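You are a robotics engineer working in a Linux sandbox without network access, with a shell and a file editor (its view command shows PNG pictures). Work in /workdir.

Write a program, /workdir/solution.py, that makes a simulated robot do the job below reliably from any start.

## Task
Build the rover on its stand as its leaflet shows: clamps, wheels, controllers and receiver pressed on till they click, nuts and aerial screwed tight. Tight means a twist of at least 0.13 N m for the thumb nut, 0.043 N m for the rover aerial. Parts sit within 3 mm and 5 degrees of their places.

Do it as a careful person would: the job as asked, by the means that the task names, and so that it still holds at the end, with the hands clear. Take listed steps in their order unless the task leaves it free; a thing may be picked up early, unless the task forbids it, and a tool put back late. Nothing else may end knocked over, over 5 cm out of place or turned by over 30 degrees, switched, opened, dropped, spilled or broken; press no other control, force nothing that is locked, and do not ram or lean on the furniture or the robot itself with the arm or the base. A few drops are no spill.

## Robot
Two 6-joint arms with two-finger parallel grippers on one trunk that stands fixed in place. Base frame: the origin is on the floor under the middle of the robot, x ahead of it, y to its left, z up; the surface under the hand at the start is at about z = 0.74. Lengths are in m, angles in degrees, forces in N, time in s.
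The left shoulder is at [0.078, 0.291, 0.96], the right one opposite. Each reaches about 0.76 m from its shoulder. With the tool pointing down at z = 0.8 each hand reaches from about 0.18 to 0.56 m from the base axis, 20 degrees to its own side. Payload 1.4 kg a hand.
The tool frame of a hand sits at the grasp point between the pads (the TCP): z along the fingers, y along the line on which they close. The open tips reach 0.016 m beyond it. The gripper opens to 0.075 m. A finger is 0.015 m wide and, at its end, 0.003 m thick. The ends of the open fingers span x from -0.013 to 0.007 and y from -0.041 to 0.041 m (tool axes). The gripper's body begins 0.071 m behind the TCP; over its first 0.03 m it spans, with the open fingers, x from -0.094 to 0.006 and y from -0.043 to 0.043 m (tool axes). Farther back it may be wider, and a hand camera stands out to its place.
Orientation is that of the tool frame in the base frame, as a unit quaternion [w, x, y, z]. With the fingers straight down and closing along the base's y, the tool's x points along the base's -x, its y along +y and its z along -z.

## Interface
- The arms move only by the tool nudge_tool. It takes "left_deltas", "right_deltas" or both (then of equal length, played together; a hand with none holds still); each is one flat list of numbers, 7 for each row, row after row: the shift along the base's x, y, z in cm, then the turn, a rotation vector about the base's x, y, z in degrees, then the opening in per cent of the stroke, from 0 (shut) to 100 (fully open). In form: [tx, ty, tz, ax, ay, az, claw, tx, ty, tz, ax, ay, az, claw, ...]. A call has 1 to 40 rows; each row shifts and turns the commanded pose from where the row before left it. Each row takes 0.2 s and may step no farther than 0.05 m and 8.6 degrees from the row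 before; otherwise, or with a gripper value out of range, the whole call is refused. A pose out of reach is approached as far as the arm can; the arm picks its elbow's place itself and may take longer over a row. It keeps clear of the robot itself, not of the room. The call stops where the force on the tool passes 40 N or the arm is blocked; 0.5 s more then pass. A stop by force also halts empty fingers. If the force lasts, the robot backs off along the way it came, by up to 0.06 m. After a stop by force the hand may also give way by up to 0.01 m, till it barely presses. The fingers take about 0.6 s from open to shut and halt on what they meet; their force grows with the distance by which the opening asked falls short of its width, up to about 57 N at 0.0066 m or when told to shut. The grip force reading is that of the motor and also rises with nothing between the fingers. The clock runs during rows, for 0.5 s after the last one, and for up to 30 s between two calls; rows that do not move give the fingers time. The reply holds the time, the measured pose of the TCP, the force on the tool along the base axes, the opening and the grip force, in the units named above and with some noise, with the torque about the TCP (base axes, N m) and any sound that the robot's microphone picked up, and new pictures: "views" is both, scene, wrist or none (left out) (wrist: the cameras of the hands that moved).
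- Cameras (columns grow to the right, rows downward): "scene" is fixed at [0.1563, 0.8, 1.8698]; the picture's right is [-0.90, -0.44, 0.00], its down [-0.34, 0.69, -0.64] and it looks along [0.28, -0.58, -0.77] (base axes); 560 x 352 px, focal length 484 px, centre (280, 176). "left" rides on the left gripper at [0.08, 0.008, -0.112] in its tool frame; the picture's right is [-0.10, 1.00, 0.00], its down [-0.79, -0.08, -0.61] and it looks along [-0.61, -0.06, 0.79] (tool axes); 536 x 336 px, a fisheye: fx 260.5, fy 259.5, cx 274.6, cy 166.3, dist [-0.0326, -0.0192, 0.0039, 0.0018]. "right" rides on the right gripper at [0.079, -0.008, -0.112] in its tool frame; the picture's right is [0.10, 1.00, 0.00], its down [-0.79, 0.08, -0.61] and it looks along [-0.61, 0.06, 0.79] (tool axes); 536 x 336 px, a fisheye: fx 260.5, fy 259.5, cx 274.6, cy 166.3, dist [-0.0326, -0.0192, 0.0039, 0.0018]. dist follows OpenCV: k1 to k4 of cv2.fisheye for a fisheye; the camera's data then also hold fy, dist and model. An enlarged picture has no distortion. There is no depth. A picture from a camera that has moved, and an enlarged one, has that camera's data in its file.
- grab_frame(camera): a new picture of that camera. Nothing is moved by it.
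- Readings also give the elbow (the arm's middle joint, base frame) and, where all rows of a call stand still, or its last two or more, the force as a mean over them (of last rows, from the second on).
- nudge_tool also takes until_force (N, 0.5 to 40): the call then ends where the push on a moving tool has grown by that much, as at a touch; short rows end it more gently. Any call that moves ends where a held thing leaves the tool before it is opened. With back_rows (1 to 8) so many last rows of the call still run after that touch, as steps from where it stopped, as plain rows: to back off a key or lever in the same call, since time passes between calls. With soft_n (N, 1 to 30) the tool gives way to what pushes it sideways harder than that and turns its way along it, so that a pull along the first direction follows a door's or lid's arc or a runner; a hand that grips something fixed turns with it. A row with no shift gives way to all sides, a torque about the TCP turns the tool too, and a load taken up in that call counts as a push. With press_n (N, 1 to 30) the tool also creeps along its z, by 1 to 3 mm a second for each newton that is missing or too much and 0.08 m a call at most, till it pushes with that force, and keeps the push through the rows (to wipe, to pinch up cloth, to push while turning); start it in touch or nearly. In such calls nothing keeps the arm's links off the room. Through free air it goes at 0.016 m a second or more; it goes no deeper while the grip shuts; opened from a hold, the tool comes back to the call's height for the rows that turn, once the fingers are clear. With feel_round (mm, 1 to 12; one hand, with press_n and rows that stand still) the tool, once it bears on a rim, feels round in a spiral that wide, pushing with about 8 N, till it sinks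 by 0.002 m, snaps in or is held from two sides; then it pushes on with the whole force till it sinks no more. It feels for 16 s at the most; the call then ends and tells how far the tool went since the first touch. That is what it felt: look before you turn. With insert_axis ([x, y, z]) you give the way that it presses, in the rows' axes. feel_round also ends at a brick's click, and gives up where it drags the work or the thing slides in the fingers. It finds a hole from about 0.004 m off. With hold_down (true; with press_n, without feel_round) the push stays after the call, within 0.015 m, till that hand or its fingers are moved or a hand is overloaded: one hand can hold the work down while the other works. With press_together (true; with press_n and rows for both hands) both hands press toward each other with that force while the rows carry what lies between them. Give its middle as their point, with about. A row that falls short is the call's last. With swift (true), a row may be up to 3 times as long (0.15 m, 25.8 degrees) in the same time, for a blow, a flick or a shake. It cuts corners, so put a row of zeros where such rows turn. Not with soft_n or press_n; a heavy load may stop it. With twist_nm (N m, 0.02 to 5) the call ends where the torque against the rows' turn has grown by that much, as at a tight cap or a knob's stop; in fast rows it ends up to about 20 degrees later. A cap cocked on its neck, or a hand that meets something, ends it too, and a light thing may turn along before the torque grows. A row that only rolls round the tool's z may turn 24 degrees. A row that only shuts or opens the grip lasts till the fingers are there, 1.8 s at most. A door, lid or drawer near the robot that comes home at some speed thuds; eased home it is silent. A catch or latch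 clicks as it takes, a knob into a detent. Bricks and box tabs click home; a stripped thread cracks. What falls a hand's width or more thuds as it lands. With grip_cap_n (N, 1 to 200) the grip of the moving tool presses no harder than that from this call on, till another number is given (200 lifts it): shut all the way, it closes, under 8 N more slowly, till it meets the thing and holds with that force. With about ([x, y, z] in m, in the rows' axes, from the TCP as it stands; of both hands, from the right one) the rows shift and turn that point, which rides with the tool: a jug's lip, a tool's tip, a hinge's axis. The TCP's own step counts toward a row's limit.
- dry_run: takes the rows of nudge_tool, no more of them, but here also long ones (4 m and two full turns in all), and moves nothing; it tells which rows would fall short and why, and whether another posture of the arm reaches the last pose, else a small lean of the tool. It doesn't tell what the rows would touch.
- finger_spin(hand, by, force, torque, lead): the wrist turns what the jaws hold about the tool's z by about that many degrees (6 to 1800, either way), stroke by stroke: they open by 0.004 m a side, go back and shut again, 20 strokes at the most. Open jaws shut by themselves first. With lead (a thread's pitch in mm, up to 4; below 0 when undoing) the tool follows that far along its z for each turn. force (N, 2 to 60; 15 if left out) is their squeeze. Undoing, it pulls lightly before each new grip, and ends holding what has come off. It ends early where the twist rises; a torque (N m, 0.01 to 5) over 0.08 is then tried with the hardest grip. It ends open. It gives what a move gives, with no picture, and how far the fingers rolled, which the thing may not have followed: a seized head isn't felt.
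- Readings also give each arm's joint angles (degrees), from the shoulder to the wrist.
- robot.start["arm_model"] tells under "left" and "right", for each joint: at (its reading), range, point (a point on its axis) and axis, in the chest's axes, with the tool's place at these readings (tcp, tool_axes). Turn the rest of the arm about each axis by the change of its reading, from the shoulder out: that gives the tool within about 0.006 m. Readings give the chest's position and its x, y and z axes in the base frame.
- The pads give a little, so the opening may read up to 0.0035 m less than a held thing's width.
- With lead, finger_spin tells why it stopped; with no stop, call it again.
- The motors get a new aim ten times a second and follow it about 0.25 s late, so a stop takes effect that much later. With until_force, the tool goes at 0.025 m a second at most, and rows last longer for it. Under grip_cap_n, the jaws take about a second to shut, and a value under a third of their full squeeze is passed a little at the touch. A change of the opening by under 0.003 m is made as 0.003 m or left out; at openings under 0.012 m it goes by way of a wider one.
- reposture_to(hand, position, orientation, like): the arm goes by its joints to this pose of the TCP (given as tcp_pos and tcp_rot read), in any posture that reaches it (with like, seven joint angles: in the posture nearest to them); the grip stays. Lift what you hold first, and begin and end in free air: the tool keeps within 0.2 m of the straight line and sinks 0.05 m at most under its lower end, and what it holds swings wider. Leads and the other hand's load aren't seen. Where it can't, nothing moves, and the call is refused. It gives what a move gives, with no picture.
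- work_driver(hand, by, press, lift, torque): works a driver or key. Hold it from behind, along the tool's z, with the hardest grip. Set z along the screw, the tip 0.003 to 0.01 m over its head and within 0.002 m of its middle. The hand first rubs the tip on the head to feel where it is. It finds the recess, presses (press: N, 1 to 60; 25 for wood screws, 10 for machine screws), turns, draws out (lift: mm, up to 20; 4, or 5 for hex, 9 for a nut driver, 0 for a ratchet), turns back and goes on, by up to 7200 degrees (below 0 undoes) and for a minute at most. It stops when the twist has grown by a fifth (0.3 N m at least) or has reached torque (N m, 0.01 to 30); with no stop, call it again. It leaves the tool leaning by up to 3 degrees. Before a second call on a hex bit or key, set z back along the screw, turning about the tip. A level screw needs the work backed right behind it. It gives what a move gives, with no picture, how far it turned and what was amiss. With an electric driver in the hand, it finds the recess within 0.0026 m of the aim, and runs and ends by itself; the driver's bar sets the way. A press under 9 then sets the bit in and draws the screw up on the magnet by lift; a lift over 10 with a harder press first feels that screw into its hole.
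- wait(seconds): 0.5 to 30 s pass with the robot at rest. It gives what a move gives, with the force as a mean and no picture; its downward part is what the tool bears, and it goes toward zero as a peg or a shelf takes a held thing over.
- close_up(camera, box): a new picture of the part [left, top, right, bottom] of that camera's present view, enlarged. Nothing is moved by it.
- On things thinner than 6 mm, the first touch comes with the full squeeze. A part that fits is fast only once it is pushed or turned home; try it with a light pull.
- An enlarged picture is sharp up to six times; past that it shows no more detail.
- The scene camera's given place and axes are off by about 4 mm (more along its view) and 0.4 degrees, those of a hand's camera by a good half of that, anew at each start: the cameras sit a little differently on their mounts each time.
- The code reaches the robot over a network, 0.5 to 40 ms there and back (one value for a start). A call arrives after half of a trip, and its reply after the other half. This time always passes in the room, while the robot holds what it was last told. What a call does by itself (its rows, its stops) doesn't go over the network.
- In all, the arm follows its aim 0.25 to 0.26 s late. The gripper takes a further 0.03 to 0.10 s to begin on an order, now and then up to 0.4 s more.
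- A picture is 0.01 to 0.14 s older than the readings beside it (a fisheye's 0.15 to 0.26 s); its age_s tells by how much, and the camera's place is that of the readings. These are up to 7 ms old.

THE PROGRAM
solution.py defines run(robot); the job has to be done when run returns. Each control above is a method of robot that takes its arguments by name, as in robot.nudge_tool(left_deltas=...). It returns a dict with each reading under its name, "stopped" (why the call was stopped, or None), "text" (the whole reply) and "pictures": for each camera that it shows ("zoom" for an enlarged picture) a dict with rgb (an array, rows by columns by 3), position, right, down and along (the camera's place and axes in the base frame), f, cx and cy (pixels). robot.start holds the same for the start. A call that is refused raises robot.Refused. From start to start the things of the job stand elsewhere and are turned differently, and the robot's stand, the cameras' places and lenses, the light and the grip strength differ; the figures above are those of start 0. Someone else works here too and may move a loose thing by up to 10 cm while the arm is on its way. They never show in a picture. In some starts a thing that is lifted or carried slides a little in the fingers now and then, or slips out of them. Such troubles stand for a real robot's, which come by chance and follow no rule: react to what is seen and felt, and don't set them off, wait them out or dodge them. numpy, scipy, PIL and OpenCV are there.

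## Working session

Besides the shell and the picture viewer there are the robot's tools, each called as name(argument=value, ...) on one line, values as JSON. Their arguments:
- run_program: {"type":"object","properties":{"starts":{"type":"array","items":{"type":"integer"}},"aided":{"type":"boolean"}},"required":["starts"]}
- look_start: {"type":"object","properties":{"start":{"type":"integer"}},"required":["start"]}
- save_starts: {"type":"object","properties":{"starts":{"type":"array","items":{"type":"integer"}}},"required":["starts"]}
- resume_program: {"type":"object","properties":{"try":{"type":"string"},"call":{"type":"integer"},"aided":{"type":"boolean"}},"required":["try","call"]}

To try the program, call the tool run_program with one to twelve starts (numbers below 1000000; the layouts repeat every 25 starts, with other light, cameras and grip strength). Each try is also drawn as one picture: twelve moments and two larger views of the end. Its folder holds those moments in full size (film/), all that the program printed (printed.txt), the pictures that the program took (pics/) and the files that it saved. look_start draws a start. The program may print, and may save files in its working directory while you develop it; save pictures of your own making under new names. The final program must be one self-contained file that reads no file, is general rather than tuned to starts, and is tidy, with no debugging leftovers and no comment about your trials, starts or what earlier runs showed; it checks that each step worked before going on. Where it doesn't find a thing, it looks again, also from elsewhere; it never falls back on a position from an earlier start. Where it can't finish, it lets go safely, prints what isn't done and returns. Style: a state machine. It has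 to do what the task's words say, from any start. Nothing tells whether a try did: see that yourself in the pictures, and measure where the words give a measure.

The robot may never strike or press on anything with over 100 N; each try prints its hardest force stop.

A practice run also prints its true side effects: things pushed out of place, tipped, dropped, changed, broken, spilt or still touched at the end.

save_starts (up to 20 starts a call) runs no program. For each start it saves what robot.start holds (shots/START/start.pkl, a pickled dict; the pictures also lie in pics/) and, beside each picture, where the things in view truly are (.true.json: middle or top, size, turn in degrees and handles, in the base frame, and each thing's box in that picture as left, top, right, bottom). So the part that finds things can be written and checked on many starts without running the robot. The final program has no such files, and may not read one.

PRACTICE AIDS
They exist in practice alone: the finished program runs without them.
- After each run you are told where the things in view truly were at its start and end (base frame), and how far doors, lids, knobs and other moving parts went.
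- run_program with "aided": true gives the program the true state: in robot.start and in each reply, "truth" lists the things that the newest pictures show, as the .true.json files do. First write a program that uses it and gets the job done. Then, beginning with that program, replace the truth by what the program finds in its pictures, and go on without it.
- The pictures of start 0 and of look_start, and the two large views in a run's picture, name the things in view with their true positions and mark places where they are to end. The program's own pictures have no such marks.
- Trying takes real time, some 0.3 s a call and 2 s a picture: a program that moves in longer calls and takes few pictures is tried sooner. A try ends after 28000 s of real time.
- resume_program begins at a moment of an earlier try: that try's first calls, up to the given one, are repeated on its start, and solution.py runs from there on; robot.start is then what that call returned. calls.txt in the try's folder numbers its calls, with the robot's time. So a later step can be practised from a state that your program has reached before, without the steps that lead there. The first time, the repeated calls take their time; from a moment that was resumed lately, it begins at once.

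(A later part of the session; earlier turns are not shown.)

```bash
cd /workdir; cat src/a_geometry.py src/b_models.py
```

```text
"""Builds the rover on its stand, step by step as its leaflet shows.

The arms read their own pose some degrees off, so everything is guided by sight: solid models of the parts
are fitted to the edges in enlarged pictures, and each sight of the chassis improves the arms' calibration.
Poses are 4 x 4 matrices in metres; angles are in degrees; the models are written in millimetres.
"""
import contextlib
import functools
import itertools
from types import SimpleNamespace

import cv2
import numpy as np
from scipy.spatial import cKDTree
from scipy.spatial.transform import Rotation

MM = 0.001
UP = np.array([0.0, 0.0, 1.0])
TABLE = 0.74
STAND = 0.0325
SIDE = {'left': 1, 'right': -1}


# ---------------------------------------------------------------- poses

def rx(a):
    c, s = np.cos(np.radians(a)), np.sin(np.radians(a))
    return np.array([[1, 0, 0], [0, c, -s], [0, s, c]])


def ry(a):
    c, s = np.cos(np.radians(a)), np.sin(np.radians(a))
    return np.array([[c, 0, s], [0, 1, 0], [-s, 0, c]])


def rz(a):
    c, s = np.cos(np.radians(a)), np.sin(np.radians(a))
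    return np.array([[c, -s, 0], [s, c, 0], [0, 0, 1]])


def pose(R=None, p=(0, 0, 0)):
    M = np.eye(4)
    M[:3, 3] = p
    if R is not None:
        M[:3, :3] = R
    return M


def shift(x=0.0, y=0.0, z=0.0):
    """A pure shift, given in millimetres."""
    return pose(None, np.array([x, y, z]) * MM)


def nudged(M, step):
    """A pose, or a stack of poses, shifted along the base's axes."""
    M = M.copy()
    M[..., :3, 3] += step
    return M


def inv(M):
    return pose(M[:3, :3].T, -M[:3, :3].T @ M[:3, 3])


def move(M, points):
    return points @ M[:3, :3].T + M[:3, 3]


def turn_vector(R):
    return np.degrees(Rotation.from_matrix(R).as_rotvec())


def turn_matrix(v):
    return cv2.Rodrigues(np.radians(np.asarray(v, float)))[0]


def small_pose(x):
    """The pose of six numbers: a turn in degrees and a shift in millimetres."""
    return pose(turn_matrix(x[:3]), np.asarray(x[3:]) * MM)


def six_numbers(M):
    return np.r_[turn_vector(M[:3, :3]), M[:3, 3] / MM]


def carry_over(M):
    """Takes the six numbers of a small motion from the frame M to the frame that M is given in."""
    R = M[:3, :3]
    return np.block([[R, np.zeros((3, 3))], [np.cross(M[:3, 3] / MM, R.T).T * np.pi / 180, R]])


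def doubt(sigmas, frame=np.eye(4)):
    """The covariance of six independent errors that are given in the axes of frame."""
    A = carry_over(frame) * np.asarray(sigmas, float)
    return A @ A.T


def level(M):
    """The frame at M's origin with the base's axes, as seen from M."""
    return inv(M) @ pose(None, M[:3, 3])


def square_to(v):
    """Two unit vectors at right angles to v and to each other."""
    return np.linalg.svd(v[None])[2][1:]


def heading(v):
    return np.degrees(np.arctan2(v[1], v[0]))


def wrap(a):
    return (a + 180) % 360 - 180


def tool_axes(yaw, lean, side=0.0):
    """Fingers down and camera behind, leaned outward about the closing line, then sideways, then turned."""
    return rz(yaw) @ ry(-lean) @ rx(side) @ np.diag([-1.0, 1.0, -1.0])


# ---------------------------------------------------------------- the arm's kinematics

UPPER, FORE, ELBOW_STEP, WRIST, HAND, CRANK = 0.264, 0.245, 0.06, 0.074, 0.1657, 0.044
LOW = np.array([-75.0, -88, 22, -88, 2, -118])
HIGH = np.array([75.0, 118, 150, 88, 178, 118])


def shoulder(hand):
    return np.array([0.06, 0.3 * SIDE[hand], 0.96])


def links(hand, q):
    """The frames after each joint, and last the TCP."""
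    s = SIDE[hand]
    steps = [pose(rz(-s * q[0]), shoulder(hand)), pose(ry(q[1]), (0.02, 0, 0)), pose(ry(q[2]), (0, 0, UPPER)),
             pose(ry(q[3]), (-ELBOW_STEP, 0, FORE)), pose(rx(-s * (q[4] - 90)), (0, 0, WRIST)), pose(rz(-s * q[5])),
             pose(None, (CRANK, 0, HAND))]
    return list(itertools.accumulate(steps, np.matmul))


def forward(hand, q):
    return links(hand, q)[-1]


def inverse(hand, M, least_elbow=0.0):
    """The joint angles for a TCP pose, or for a stack of them. Out of reach, the elbow comes out as straight as it may."""
    s, x, z = SIDE[hand], M[..., :3, 0].T, M[..., :3, 2].T
    w = (M[..., :3, 3] - shoulder(hand)).T - HAND * z - CRANK * x
    yaw = np.arctan2(w[1], w[0])
    (x_out, x_side), (z_out, z_side) = ((np.cos(yaw) * v[0] + np.sin(yaw) * v[1],
                                         np.cos(yaw) * v[1] - np.sin(yaw) * v[0]) for v in (x, z))
    pitch, swing = np.arctan2(z_out, z[2]) % (2 * np.pi), np.arcsin(np.clip(z_side, -1, 1))
    roll = np.arctan2(np.cos(swing) * x_side - np.sin(swing) * (np.sin(pitch) * x_out + np.cos(pitch) * x[2]),
                      np.cos(pitch) * x_out - np.sin(pitch) * x[2])
    out, up = np.hypot(w[0], w[1]) - 0.02 - WRIST * np.sin(pitch), w[2] - WRIST * np.cos(pitch)
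    fore, kink = np.hypot(FORE, ELBOW_STEP), np.arctan2(ELBOW_STEP, FORE)
    bend = np.arccos(np.clip((out ** 2 + up ** 2 - UPPER ** 2 - fore ** 2) / (2 * UPPER * fore), -1, 1))
    bend = np.maximum(bend, np.radians(least_elbow) - kink)
    lift = np.arctan2(out, up) - np.arctan2(fore * np.sin(bend), UPPER + fore * np.cos(bend))
    elbow = bend + kink
    return np.degrees([-s * yaw, lift, elbow, pitch - lift - elbow, np.pi / 2 + s * swing, -s * roll]).T


def reachable(hand, M):
    """The pose nearest to M that the joints' ranges allow; a little of the tool's direction is given up before its place."""
    nearest = M
    for attempt in range(5):
        P = forward(hand, np.clip(inverse(hand, pose(nearest[:3, :3], M[:3, 3]), LOW[2]), LOW, HIGH))
        if attempt and np.linalg.norm((P - M)[:3, :3]) > 0.2:
            break
        nearest = P
    return nearest


def joint_motions(hand, q, frame):
    """For each joint (a column), the six numbers of the motion that one degree gives, in the axes of frame."""
    s, back = -SIDE[hand], inv(frame)
    return np.array([sign * carry_over(back @ link)[:, axis]
                     for link, axis, sign in zip(links(hand, q), (2, 1, 1, 1, 0, 2), (s, 1, 1, 1, s, s))]).T
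from a_geometry import *  #dev


# ---------------------------------------------------------------- solid models

class Solid:
    """A convex body between two matching polygons. An unseen one only hides and blocks."""

    def __init__(self, lower, upper, paint, seen=True):
        lower, upper = np.array(lower, float) * MM, np.array(upper, float) * MM
        n = len(lower)
        i = np.arange(n)
        j = (i + 1) % n
        self.corners = np.vstack([lower, upper])
        self.centre = self.corners.mean(0)
        self.radius = np.linalg.norm(self.corners - self.centre, axis=1).max()
        caps = [np.cross(p - p.mean(0), p[j] - p.mean(0)).sum(0) for p in (lower, upper)]
        normals = np.vstack([caps, np.cross(upper[j] - lower, upper - lower[j])])
        normals /= np.linalg.norm(normals, axis=1)[:, None]
        anchors = np.vstack([lower[0], upper[0], lower])
        self.normals = normals * np.sign(((anchors - self.centre) * normals).sum(1))[:, None]
        self.offsets = (anchors * self.normals).sum(1)
        self.edges = np.vstack([np.c_[i, j, 0 * i, 2 + i], np.c_[n + i, n + j, 0 * i + 1, 2 + i],
                                np.c_[j, n + j, 2 + i, 2 + j]])
        self.sharp = (normals[self.edges[:, 2]] * normals[self.edges[:, 3]]).sum(1) ** 2 < 0.72
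        self.paint, self.seen = paint, seen

    def moved(self, M):
        return Solid(*np.split(move(M, self.corners) / MM, 2), self.paint, self.seen)


def span(half, at=0.0):
    return at - half, at + half


def taper(lower, upper, zs, paint, seen=True):
    """A body between two upright rectangles, each given as (xs, ys)."""
    rings = [[(xs[0], ys[0], z), (xs[1], ys[0], z), (xs[1], ys[1], z), (xs[0], ys[1], z)]
             for (xs, ys), z in zip((lower, upper), zs)]
    return Solid(*rings, paint, seen)


def box(xs, ys, zs, paint, seen=True):
    return taper((xs, ys), (xs, ys), zs, paint, seen)


def rod(radii, zs, paint, x=0.0, sides=24, seen=True):
    a = np.arange(sides) * 2 * np.pi / sides
    rings = [np.c_[x + r * np.cos(a), r * np.sin(a), 0 * a + z] for r, z in zip(np.broadcast_to(radii, 2), zs)]
    return Solid(*rings, paint, seen)


def fence(x, inner, outer, zs, paint, y=0.0):
    return ([box(span(outer[0], x), (y + s * inner[1], y + s * outer[1]), zs, paint) for s in (-1, 1)]
            + [box((x + s * inner[0], x + s * outer[0]), span(outer[1], y), zs, paint) for s in (-1, 1)])


AXLE, POST, POST_TOP, STUD_TOP, SOCKET_TOP = 62.1, 43.55, 33.2, 44.9, 20.35
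WALL_INSIDE, WALL_TOP = 49.3, 15.6
DECK_FLOOR, MAST, MAST_FOOT, MAST_TOP = 3.0, 73.1, 8.2, 14.7
CONTROLLER_X, RECEIVER_X = 15.95, -71.45


def chassis_model():
    solids = [box(span(91.8), span(52.07), (-2.6, 0), 'dark'), box((-92, -88.3), span(51.9), (0, 6.4), 'orange'),
              *fence(0, (35.5, 18), (37.7, 20.2), (0, 5.4), 'dark')]
    for s in (-1, 1):
        wall = (s * WALL_INSIDE, s * 52.07)
        solids += [box(span(AXLE - 4.6), wall, (0, WALL_TOP), 'dark'),
                   *fence(s * AXLE, (7.46, 3.1), (10.04, 6.04), (0, SOCKET_TOP), 'dark'),
                   rod(4.55, (0, POST_TOP), 'brass', s * POST, 6),
                   rod(2.5, (POST_TOP, STUD_TOP - 1.5), 'steel', s * POST),
                   rod((2.5, 1.5), (STUD_TOP - 1.5, STUD_TOP), 'steel', s * POST),
                   box(span(25.9), (s * 52.7, s * 59.9), (-32.5, 4.7), 'wood'),
                   box((s * 92.2, s * 98.4), span(16.9), (-32.5, 4.7), 'wood')]
        for e in (-1, 1):
            solids += [box((e * (AXLE + 4.6), e * 88), wall, (0, WALL_TOP), 'dark'),
                       box(span(4.6, e * AXLE), wall, (0, 5), 'dark')]
            solids += [box((e * AXLE + k * 10.43, e * AXLE + k * 13), (s * 6.5, s * WALL_INSIDE), (0, 7), 'dark')
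                       for k in (-1, 1)]
    return solids


MODELS = {
    'chassis': chassis_model(),
    'motor': [rod((9, 10), (-28.5, -27.5), 'black'), rod(10, (-27.5, -24.7), 'black'), rod(10, (-24.7, -19.6), 'steel'),
              rod(10, (-19.6, -9.7), 'red'), rod(10, (-9.7, -3.6), 'steel'),
              box(span(9.85), span(9.85), (-3.6, 12.6), 'brass'), rod(3.5, (12.6, 18), 'brass'),
              rod(2.5, (18, 27), 'steel'), rod((2.5, 1.5), (27, 28.5), 'steel')],
    'clamp': [box(span(37.9), span(7.85), (0, 8.4), 'orange'), box(span(3), span(7.2), (-11, 0), 'orange'),
              taper((span(1.9), span(6)), (span(3), span(7.2)), (-12, -11), 'orange')],
    'wheel': [rod(27.5, span(7.9), 'black', sides=48), rod(18.9, span(10.05), 'yellow', sides=36),
              *[rod((27, 25.1), (s * 7.9, s * 10), 'black', sides=48) for s in (-1, 1)]],
    'battery': [box(span(34.9), span(17.4), (0, 18.7), 'blue')],
    'deck': [box(span(88), span(26), (0, DECK_FLOOR), 'blue'),
             *[box(span(88), (s * 23.7, s * 26), (DECK_FLOOR, 9.5), 'blue') for s in (-1, 1)],
             *[s for x in (CONTROLLER_X, -CONTROLLER_X) for s in fence(x, (11.35, 15.85), (13.6, 18.1), (DECK_FLOOR, 7.3), 'blue')],
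             *fence(RECEIVER_X, (10.85, 17.3), (13.05, 19.55), (DECK_FLOOR, 7.3), 'blue'),
             *[rod(3, (0.01, DECK_FLOOR + 0.01), 'hole', s * POST) for s in (-1, 1)],
             rod(6.5, (DECK_FLOOR, MAST_FOOT), 'brass', MAST, 6), rod(2.5, (MAST_FOOT, MAST_TOP - 1.5), 'steel', MAST),
             rod((2.5, 1.5), (MAST_TOP - 1.5, MAST_TOP), 'steel', MAST)],
    'nut': [rod(9.8, (0.5, 12.5), 'red'), rod(2.85, (1, 12.52), 'hole')],
    'controller': [box(span(15.45), span(10.7), (0, 7.1), 'red'), box(span(13.45), span(9.8), (7.1, 8.7), 'steel'),
                   *[box(span(0.47, 3.71 * k), span(9.8), (8.7, 16.4), 'steel') for k in np.arange(-3.5, 4)]],
    'receiver': [box(span(16.9), span(10.9), (0, 13.7), 'dark'), box((-14.95, 6), span(9), (13.7, 13.72), 'white')],
    'aerial': [rod(6.1, (0, 25), 'black'), rod((6.1, 4.3), (25, 30), 'black'), rod((4.3, 3.5), (30, 81), 'black'),
               rod((3.5, 2), (81, 83), 'black')],
    'holder': [box(span(20), span(20), (0, 2.7), 'wood'), *fence(0, (7.8, 7.8), (12.2, 12.2), (2.7, 13.9), 'wood')],
    'rack': [box((-33, 139), span(48), (0, 5), 'wood'), *fence(73, (8.3, 4.4), (15, 11), (5, 16.7), 'wood'),
             rod(2.2, (5, 14), 'wood', 122, 8),
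             *[s for y in (-26, 26) for s in fence(0, (22, 11.5), (25.5, 15), (5, 10), 'wood', y)]],
}
CONTENTS = {'rack': [('wheel', pose(rx(-90), (0, y * MM, 32.3 * MM))) for y in (-26, 26)],
            'holder': [('aerial', shift(z=2.7))]}

FINGER = [((-5.6, 6), (0, 2.8), 16), ((-22, 6), (0, 6.4), -5.5), ((-40.5, 6), (0.85, 15.8), -30),
          ((-94, 6), (3, 27), -70)]
PALM = [box((-100, 6.5), span(45), (-102, -70), 'finger', False),
        box((-100, -14), span(30), (-200, -102), 'finger', False),
        box((-14, 80), span(14), (-136, -124), 'finger', False),
        box(span(14, 84), span(22), (-132, -104), 'finger', False)]


@functools.lru_cache(64)
def fingers(width, paint='finger'):
    """The two fingers in the tool's frame, at an opening given in metres."""
    sides = [[((xs, [s * (y + width / MM / 2) for y in ys]), z) for xs, ys, z in FINGER] for s in (-1, 1)]
    return [taper(a[0], b[0], (a[1], b[1]), paint, b[1] > -40) for rings in sides for a, b in zip(rings, rings[1:])]
```

```bash
cd /workdir; cat src/h_skills.py | head -330
```

```text
from g_job import *  #dev


# ---------------------------------------------------------------- handling parts

SQUEEZE = {'aerial': 25, 'nut': 25}
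FENCED = ('battery', 'controller', 'receiver')
ALIKE_BOTH_WAYS = ('clamp', 'deck', 'receiver')


def size_of(thing):
    return np.linalg.norm(SURFACES[thing.name], axis=1).max()


class Fitting:
    """The moves that bring a held part into its seat: goal is its pose there, way the side from which it comes."""

    def __init__(self, arm, seat, goal, base):
        self.arm, self.seat, self.thing, self.goal = arm, seat, arm.load, goal
        self.in_base, self.way = inv(base) @ goal, base[:3, :3] @ seat.way
        self.misses, self.offset, self.sighted = 0, np.zeros(3), False

    def part(self, height):
        return nudged(self.goal @ shift(z=np.interp(height / MM, *self.seat.sway)), height * self.way + self.offset)

    def tool(self, height):
        return self.part(height) @ inv(self.thing.local)

    def height(self):
        return (self.thing.pose - self.goal)[:3, 3] @ self.way

    def aside(self):
        return (self.thing.pose - self.part(self.height()))[:3, 3]

    def hover(self, height):
        self.arm.line(self.tool(height), 0.004, 0)
        self.arm.settle(self.tool(height), 0.7 + 1.5 * np.abs(self.way), self.thing.local)

    def push(self, force, inward=0.0):
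        """Pushes the part toward its seat, and back along its own axis."""
        self.arm.lean_on(self.arm.pose, -force * self.way - inward * self.goal[:3, 2], self.thing.pose[:3, 3], still=0)

    def advance(self):
        """Moves the part in until it is home or stuck. A motor that rests on the wall is slid off it."""
        while self.height() > MM:
            target = max(self.height() - 7 * MM, -2.5 * MM)
            self.arm.follow([self.tool(h) for h in np.linspace(self.height(), target, 5)[1:]], 0)
            say('     advance', self.height() / MM, self.aside() / MM)  #dev
            on_wall = self.seat.name == 'motor' and abs(self.height() / MM - WALL_TOP) < 2.7
            for force in ((0.7, 2.5), (2.5, 1.5)) if on_wall else ((3,),):
                if self.height() > target + 3.5 * MM:
                    self.push(*force)
                    say('     pushed ', force, self.height() / MM, self.aside() / MM)  #dev
            if self.height() > target + 3.5 * MM:
                return

    def peck(self, tries):
        """Sets the part in. Where it meets a rim, it is lifted and set down anew, ever farther round the aim."""
        for _ in range(tries):
            self.hover(min(self.height(), self.seat.rim) + 3.5 * MM)
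            self.advance()
            if self.height() < self.seat.inside:
                return
            self.arm.allow_for(-self.aside())
            self.misses += 1
            self.offset = np.clip(0.3 * (self.misses - 2), 0, 2.5) * MM * rz(137 * self.misses)[:2, 0] @ square_to(self.way)

    def tip_in(self, corner):
        """Dips one corner of a flat-bottomed part into its fence, pushes it into the fence's corner and lays it flat."""
        arm, rim, size = self.arm, self.seat.rim, self.thing.solids[0].corners[:, :2].max(0)
        point, slopes, outward = np.r_[size * corner, 0], np.degrees(2 * MM / size) * corner, np.r_[corner, 0]

        def tool(share, inset, height):
            tilted = pose(rx(-share * slopes[1]) @ ry(share * slopes[0]), point - inset * outward + UP * height)
            return self.goal @ tilted @ pose(None, -point) @ inv(self.thing.local)

        arm.line(nudged(arm.pose, UP * max(rim + 2 * MM - self.height(), 0)), still=0)
        arm.line(tool(1, 1.8 * MM, rim + 2 * MM), 0.005, 0)
        arm.settle(tool(1, 1.8 * MM, rim + 2 * MM), (1, 1, 1.3), self.thing.local @ pose(None, point))
        arm.line(tool(1, 1.8 * MM, rim - 3.5 * MM), 0.002, 0)
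        say('     dipped', move(inv(self.goal) @ self.thing.pose, point) / MM - point / MM)  #dev
        sideways, at = self.goal[:3, :3] @ outward * 1.3, move(self.goal, point)
        arm.lean_on(tool(1, 0, rim - 3 * MM), sideways, at, steps=3, still=0)
        say('     cornered', move(inv(self.goal) @ self.thing.pose, point) / MM - point / MM)  #dev
        arm.send([arm.pushing(tool(k, 0, rim - 3 * MM), sideways - 2.5 * (1 - k) * UP, at) for k in np.linspace(0.85, 0, 6)])
        say('     flat', six_numbers(inv(self.goal) @ self.thing.pose))  #dev
        arm.send([arm.pushing(self.tool(0), 0.5 * sideways - 3.5 * UP, self.goal[:3, 3], twist)
                  for twist in (0.2, 0.2, -0.2, -0.2, 0)])
        say('     twisted', six_numbers(inv(self.goal) @ self.thing.pose))  #dev

    def corners(self):
        """The part's corners, those farthest from the hand first."""
        toward = (self.goal[:3, :3].T @ self.arm.pose[:3, 2])[:2]
        return sorted(np.array([(1, 1), (1, -1), (-1, 1), (-1, -1)]), key=lambda corner: -corner @ toward)

    def start_thread(self):
        """Gives a threaded part its first clockwise turn, so that it stays on its stud."""
        axis, start = pose(None, self.thing.pose[:3, 3]), self.arm.pose
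        self.arm.follow([nudged(axis @ pose(rz(-a)) @ inv(axis) @ start, -2.5 * MM * UP) for a in range(5, FIRST_TURN + 1, 5)])


class Handler(Workbench):
    """Takes parts, lays them down, fits and fastens them."""

    def sight(self, thing, view, guess, covariance, tries=30):
        """A thing's pose as a view shows it near a guess, and how sure that is."""
        others, guess = self.bodies(view, thing), inv(view.pose) @ guess
        fit = locate(view, thing.solids, guess, covariance, others, tries)
        trace(thing.name, view, fit, thing.solids, others, guess, likelihood(view, thing.solids, fit, others))  #dev
        return view.pose @ fit.pose, likelihood(view, thing.solids, fit, others)

    def resting(self, thing):
        """How a loose thing should lie, going by where it was last seen, and how far it may differ from that."""
        M, rest, far = thing.pose, thing.rest, thing.spread
        racks = [t for t in self.things if t.name == 'rack' and t is not thing]
        under = [move(inv(t.pose) @ M, SURFACES[thing.name])[:, :2] / MM - (53, 0) for t in racks]
        if rest is None or any((np.abs(p) < (86, 48)).all(1).any() for p in under):
            return M, doubt([2, 2, far / 2 + 1, far, far, 2.5], level(M))
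        M = pose(rz(heading((M @ inv(rest))[:, 0])), (*M[:2, 3], TABLE + rest[2, 3])) @ pose(rest[:3, :3])
        return M, doubt([0.4, 0.4, far / 2 + 1, far, far, 0.7], level(M))

    def refresh(self, thing, view, least=0.36):
        """Takes a loose thing's pose from a view; tells whether it was found there."""
        guess, covariance = self.resting(thing)
        M, sure = self.sight(thing, view, guess, covariance + view.arm.calibration.doubt(view, guess))
        if thing.name in ALIKE_BOTH_WAYS and thing.spread > 3:
            middle = move(M, thing.solids[0].centre)
            turned = pose(rz(180), middle) @ pose(None, -middle) @ M
            other = self.sight(thing, view, turned, doubt([1, 1, 2, 2, 2, 1.5], level(turned)), 8)
            M, sure = max((M, sure), other, key=lambda seen: seen[1])
        if sure < least:
            return False
        for t in self.things:
            if t.home is thing and t.spread > 4:
                t.put(M @ inv(thing.pose) @ t.pose)
        thing.put(M)
        thing.spread = 2.0
        return True

    def in_sight(self, arm, M, thing):
        return self.openness(arm, M, move(thing.pose, SURFACES[thing.name][::9]), thing)

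    def inspect(self, thing, carry=None):
        """Looks at a part and its neighbours, if it can from the side that the hand will come from; tells whether it is there."""
        stances = []
        if carry:
            M = nudged(carry.take.tool, -0.09 * carry.take.tool[:3, 2])
            M[2, 3] += max(0, TABLE + HEADROOM - move(M, hand_shape(STROKE)[2])[:, 2].min())
            stances = [(carry.arm, M)] if carry.arm.room(M) > 2 and self.in_sight(carry.arm, M, thing) > 0.6 else []
        for arm, M in (stances + self.viewpoints(move(thing.pose, SURFACES[thing.name][::9]), thing))[:2]:
            arm.claw = 100.0
            self.travel(arm, M, 2)
            view = arm.look(thing.pose[:3, 3], 0.11)
            for t in self.things:
                if t.parent is None and t not in (self.chassis, thing) and t.spread > 4 \
                        and view.inside(view.pixel(move(inv(view.pose), t.pose[:3, 3])), 30):
                    self.refresh(t, view, 0.5)
            if self.refresh(thing, view):
                return True
        return False

    def last_look(self, arm, thing):
        """Looks at a part from just before it, unless something hides it; tells whether it is still there."""
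        return self.in_sight(arm, arm.pose, thing) < 0.45 or self.refresh(thing, arm.look(thing.pose[:3, 3], size_of(thing) + 0.02))

    def take(self, arm, hold):
        """Picks a part up; tells whether it was still there."""
        thing, way = hold.thing, way_out(hold.tool)
        tool_in_part, likeness = inv(thing.pose) @ hold.tool, inv(thing.pose) @ hold.part
        arm.claw = 100 * hold.opening / STROKE
        arm.tried.append(hold.tool)
        above = nudged(hold.tool, HOVER * way)
        if np.abs(gap(arm.pose, above)[:3]).max() > 25 or np.abs(gap(arm.pose, above)[3:5]).max() > 90:
            self.travel(arm, above, 0)
        else:
            arm.line(nudged(above, UP * 0.01), 0.025, 0)
        arm.line(nudged(hold.tool, 0.7 * HOVER * way), still=2)
        if not self.last_look(arm, thing):
            return False
        self.pinch(arm, hold, thing.pose @ tool_in_part, thing.pose @ likeness, way)
        arm.line(nudged(arm.pose, UP * 0.015), 0.005, 0)
        arm.line(nudged(arm.pose, UP * 0.03), still=2)
        self.feel_load(arm.look(thing.pose[:3, 3], size_of(thing) + 0.01))
        return True

    def pinch(self, arm, hold, tool, part, way):
        """Comes along a way to the pose tool and shuts on the part, which the fingers then set straight."""
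        thing = hold.thing
        arm.follow([nudged(tool, k * HOVER * way) for k in (0.55, 0.55, 0.4, 0.25, 0.1, 0)], 0)
        arm.settle(tool, (1.2, 1.2, 1.3), tries=4)
        arm.open_to(0, 4, grip_cap_n=SQUEEZE.get(thing.name, 200))
        say('   grip', arm.width / MM, 'for', hold.width / MM, gap(tool, arm.pose))  #dev
        if not -3 * MM < arm.width - hold.width < 4 * MM:
            thing.spread = 5.0
            raise Trouble(f'the fingers missed the {thing.name}')
        miss = six_numbers(inv(tool) @ arm.pose) * (0, 1, 0, 1, 0, 1)
        thing.put(arm.pose @ inv(tool @ small_pose(miss)) @ part, arm)
        arm.load = thing

    def feel_load(self, view):
        """Takes from a hand's view how its part sits in the fingers."""
        arm, thing = view.arm, view.arm.load
        at = inv(thing.local) @ pose(None, PAD)
        best = self.sight(thing, view, thing.pose, doubt([0.7, 3, 0.7, 1, 0.5, 1], at), 15)
        if best[1] < 0.45:
            wide = self.sight(thing, view, thing.pose, doubt([2, 10, 2, 4, 1, 4], at), 50)
            best = wide if wide[1] > max(best[1] + 0.06, 0.36) else best
        if best[1] > 0.28:
            thing.put(best[0], arm)

    def draw_back(self, arm, opening):
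        """Eases off, opens the fingers and takes them away."""
        start = arm.pose
        arm.line(start, still=0)
        arm.open_to(opening, 2)
        arm.follow([nudged(start, d * MM * way_out(start)) for d in (3, 7, 12, 20, 32, 45)], 2)

    def let_go(self, arm, opening, parent=None):
        arm.load.put(arm.load.pose, parent)
        arm.load = None
        self.draw_back(arm, opening)

    def lay_down(self, arm, hold):
        thing = arm.load
        self.travel(arm, nudged(hold.part @ inv(thing.local), UP * 0.04), 2)
        self.feel_load(arm.look(thing.pose[:3, 3], size_of(thing) + 0.01))
        tool = hold.part @ inv(thing.local)
        arm.line(nudged(tool, UP * 0.014), still=0)
        arm.line(nudged(tool, -UP * 3 * MM), 0.005)
        self.let_go(arm, hold.opening)
        thing.spread = 4.0

    def drag(self, thing):
        """Drags a part that no grip can reach to a nearer or freer place."""
        plan = best_drag(self.arms, thing, self.points(thing), self.later_points(thing))
        if plan is None:
            raise Trouble(f'the {thing.name} is out of reach')
        (arm, path, force), before = plan, thing.pose
        arm.claw = 0.0
        self.travel(arm, nudged(path[0], UP * 0.028), 2)
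        self.last_look(arm, thing)
        path = nudged(path, (thing.pose - before)[:3, 3])
        start, ahead = path[0], move(path[-1], PAD) - move(path[0], PAD)
        above, ahead = nudged(start, UP * (4 if force else 11) * MM), ahead / np.linalg.norm(ahead)
        arm.tried.append(start)
        arm.line(above, 0.008, 0)
        arm.settle(above, (1.5, 1.5, 2))
        arm.line(start, 0.003, 0)
        arm.lean_on(start, -force * UP, move(start, PAD), still=0)
        arm.send([arm.pushing(M, max(force, 0.7) * (0.7 * ahead - UP), move(M, PAD)) for M in path[1:]], 1)
        say('   dragged', force, gap(path[-1], arm.pose), gap(start, path[-1])[3:])  #dev
        thing.put(nudged(thing.pose, (move(arm.pose, PAD) - move(start, PAD)) * (1, 1, 0)))
        arm.lean_on(arm.pose, np.zeros(3), move(arm.pose, PAD), still=0)
        arm.line(nudged(arm.pose, UP * 0.03 - 0.005 * ahead), 0.006)

    # ------------------------------------------------------------ fitting and fastening

    def sight_base(self, seat, view):
        """The pose of the thing that a seat is on, as a view shows it, or None."""
        base, chassis = self.base_of(seat), self.sight_chassis(view)
        if chassis is None or base is self.chassis:
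            return chassis
        M, sure = self.sight(base, view, chassis @ base.local, doubt([0.15, 0.15, 0.3, 0.4, 0.4, 0.3]), 3)
        return M if sure > 0.35 else chassis @ base.local

    def correction(self, seat, arm):
        """The motion from where a seat is taken to be to where the arm's camera shows it."""
        base = self.base_of(seat).pose
        seen = self.sight_base(seat, arm.look((base @ seat.home)[:3, 3], 0.1))
        return np.eye(4) if seen is None else seen @ inv(base)

    def aim(self, fitting, radius):
        """Looks at the held part and its seat together."""
        arm = fitting.arm
        view = arm.look(fitting.goal[:3, 3] + fitting.seat.rim * fitting.way, radius)
        self.feel_load(view)
        base = self.sight_base(fitting.seat, view)
        if base is not None:
            fitting.goal, fitting.sighted = base @ fitting.in_base, True
        tool = fitting.goal @ inv(fitting.thing.local)
        say('   aim', fitting.height() / MM, fitting.aside() / MM, 'room', arm.room(tool), clearance(tool, arm.width + MM, self.points()) / MM)  #dev
        if fitting.height() > fitting.seat.inside and (arm.room(tool, LOW[2]) < -4 or clearance(tool, arm.width + MM, self.points()) < -2 * MM):
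            raise Trouble(f'the {fitting.thing.name} sits badly in the fingers')

    def insert(self, fitting):
        """Brings the held part before its seat and sets it in."""
        arm, seat, radius = fitting.arm, fitting.seat, 0.025 + size_of(fitting.thing)
        arm.tried.append(fitting.tool(0))
        self.travel(arm, nudged(fitting.tool(seat.rim + 0.012), 0.02 * UP), 2)
        self.aim(fitting, 0.11)
        arm.line(fitting.tool(seat.rim + 0.006), 0.008, 2)
        self.aim(fitting, radius)
        if not fitting.sighted:
            raise Trouble(f'the seat of the {seat.name} cannot be seen')
        for attempt in range(6):
            if seat.name in FENCED and attempt % 3 < 2:
                fitting.tip_in(fitting.corners()[attempt % 3])
            else:
                fitting.peck(3)
            fitting.push(1)
            arm.send([], 1)
            self.aim(fitting, radius)
            if arm.clicked or fitting.height() < seat.inside:
                return
        raise Trouble(f'the {seat.name} does not go into its seat')

    def misfit(self, seat, arm):
        """Looks at a part in its seat. Returns how proud it stands (mm), how far aside (mm) and how far it leans; or None.
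        One view tells distance poorly, so the part is first looked for on the line along which it went in."""
        thing, base = seat.thing, self.base_of(seat)
        view = arm.look(thing.pose[:3, 3], 0.03 + size_of(thing))
        seen = self.sight_base(seat, view)
        if seen is None:
            return None
        guess = seen @ inv(base.pose) @ thing.pose
        home = min(seen @ seat.home @ likenesses(thing.name), key=lambda M: np.abs(M - guess).sum())
        in_line = nudged(home, seen[:3, :3] @ seat.way * max((inv(seen) @ guess - seat.home)[:3, 3] @ seat.way, 0) / 2)
        M, sure = self.sight(thing, view, in_line, doubt([1, 1, 1, *(0.6 + 3 * np.abs(seat.way))], level(in_line)), 12)
        for sigmas, tries in (([3, 3, 2, 1.5, 1.5, 2.5], 20), ([8, 8, 8, 5, 5, 5], 60)):
            if sure < 0.6:
                other = self.sight(thing, view, guess, doubt(sigmas, level(guess)), tries)
                M, sure = other if other[1] > sure + 0.08 else (M, sure)
        if sure < 0.35:
            return None
        M = inv(seen) @ M
        thing.put(base.pose @ M, self.chassis)
        off, lean = (M - seat.home)[:3, 3] / MM, np.degrees(np.arccos(min(M[:3, 2] @ seat.home[:3, 2], 1)))
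        say('   MISFIT', seat.name, off, lean, sure)  #dev
        return off @ seat.way, np.linalg.norm(np.cross(off, seat.way)), lean
```

```bash
cd /workdir; cat src/h_skills.py | tail -n +331
```

```text
    def squeeze(self, seat):
        """Presses a wheel home by shutting the fingers on it and the wall behind it; returns the arm that did it."""
        thing, base = seat.thing, self.chassis.pose
        proud = np.clip((inv(base) @ thing.pose - seat.home)[:3, 3] @ seat.way, MM, seat.rim)
        thing.put(base @ nudged(seat.home, proud * seat.way), self.chassis)
        hub = seat.home[:3, 3] + (proud + 10 * MM) * seat.way
        arm, tool, opening = next(vices(self.arms, base, hub, self.points()), (None,) * 3)
        if arm is None:
            return self.poke(seat, PRESSES)
        arm.tried.append(tool)
        arm.claw, arm.clicked = 100 * (opening + 4 * MM) / STROKE, False
        self.travel(arm, nudged(tool, HOVER * way_out(tool)), 2)
        tool = self.correction(seat, arm) @ tool
        arm.follow([nudged(tool, d * MM * way_out(tool)) for d in (40, 32, 24)], 0)
        arm.claw = 100 * (opening + MM) / STROKE
        arm.follow([nudged(tool, d * MM * way_out(tool)) for d in (18, 14, 10, 5, 0)], 0)
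        arm.settle(tool, (1.5, 2.5, 1.5), tries=4)
        say('   vice', gap(tool, arm.pose), opening / MM, arm.width / MM, turn_vector(tool[:3, :3] @ np.diag([-1, 1, -1.0])))  #dev
        arm.open_to(0, 6, grip_cap_n=200)
        say('   squeezed', gap(tool, arm.pose), arm.width / MM, arm.clicked)  #dev
        self.draw_back(arm, opening + MM)
        return arm

    def poke(self, seat, forces):
        """Presses a part home with the shut fingers; returns the arm that did it."""
        thing, base = seat.thing, self.base_of(seat).pose
        way, home = base[:3, :3] @ seat.way, base @ seat.home
        point = home[:3, 3] + way * (move(pose(home[:3, :3]), SURFACES[thing.name]) @ way).max()
        proud = max((thing.pose - home)[:3, 3] @ way, 0)
        arm, tool = next(pokes(self.arms, point, -way, self.points(thing), min(max(forces), 26)), (None, None))
        if arm is None:
            raise Trouble(f'there is no room to press on the {thing.name}')
        arm.tried.append(tool)
        arm.claw, arm.clicked = 0.0, False
        self.travel(arm, nudged(tool, way * (proud + 0.015) + UP * 0.02), 2)
        seen = self.correction(seat, arm)
        tool, point = seen @ tool, move(seen, point)
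        arm.line(nudged(tool, way * (proud + 0.004)), 0.006, 0)
        arm.settle(nudged(tool, way * (proud + 0.004)), (1.5, 1.5, 1.5))
        arm.line(tool, 0.003, 0)
        arm.press(tool, -way, point, forces)
        arm.line(nudged(tool, way * 0.015), 0.004, 0)
        arm.claw = 70.0
        arm.line(nudged(tool, way * 0.02 + UP * 0.025), still=2)
        thing.put(home, self.chassis)
        return arm

    def stroke(self, arm, path, width, grip, **options):
        """Grips a threaded part, turns it along a path of tool poses and goes back with open fingers.
        Returns the share of the path that the part was held through, and why the turn was stopped, if it was."""
        arm.settle(path[0], (1.5, 1.5, 1.8), tries=2)
        arm.open_to(0, 1, grip_cap_n=grip)
        held, at = abs(arm.width - width) < 3 * MM, gap(path[0], arm.pose)
        stopped = arm.send(arm.led([nudged(M, -UP * (2 + grip / 15) * MM) for M in path[1:]]), **options) if held else None
        k = int(np.argmin([abs(gap(arm.pose, M)[2]) for M in path]))
        say('   stroke grip', grip, 'w', arm.width / MM, 'at', at[3:], 'end', k, len(path), gap(path[k], arm.pose), 'T', arm.torque, stopped)  #dev
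        arm.open_to(width + 0.008, 1)
        arm.follow(path[k::-1], 0)
        return k / (len(path) - 1), stopped

    def screw(self, seat):
        """Runs a threaded part down with a light grip, and tightens it with one that slips before the thread strips."""
        thread, base, width = THREADS[seat.name], self.base_of(seat).pose, GRIPS[seat.name][0].width
        arm, tools = best_arc(self.arms, Station(seat.name, base @ seat.home, self.points(seat.thing), UP))
        if len(tools) < 3:
            raise Trouble(f'there is no room to turn the {seat.name}')
        height = np.clip((seat.thing.pose - base @ seat.home)[2, 3], 0, thread.length * MM)
        arm.claw = 100 * (width + 0.008) / STROKE
        self.travel(arm, nudged(tools[0], UP * height + 0.035 * way_out(tools[0])), 2)
        tools = self.correction(seat, arm) @ tools
        path = [tools[0]] + [M for A, B in zip(tools, tools[1:]) for M in steps_between(A, B, 1, 8)]
        arm.line(nudged(path[0], UP * height), 0.008, 0)
        say('   ARC', arm.hand, len(tools), np.degrees(np.arccos(-tools[0][2, 2])), height / MM)  #dev
        sweep, left, resisted = 15 * (len(tools) - 1), height / MM / thread.pitch * 360, 0
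        while left > -900 and resisted < 2:
            here = [nudged(M, UP * max(left, 0) / 360 * thread.pitch * MM) for M in path]
            if left > 400:
                share, stopped = self.stroke(arm, here, width, 10)
            else:
                share, stopped = self.stroke(arm, here, width, thread.grip, twist_nm=1.15 * thread.tight)
                resisted = resisted + 1 if stopped and 'left the tool' not in stopped else 0
            left -= max(share * sweep, 15)
            say('     left', left)  #dev
        arm.follow([nudged(arm.pose, d * MM * way_out(arm.pose)) for d in (5, 12, 20, 32, 45)], 2)
        seat.thing.put(base @ seat.home, self.chassis)
        return arm, resisted == 2
```

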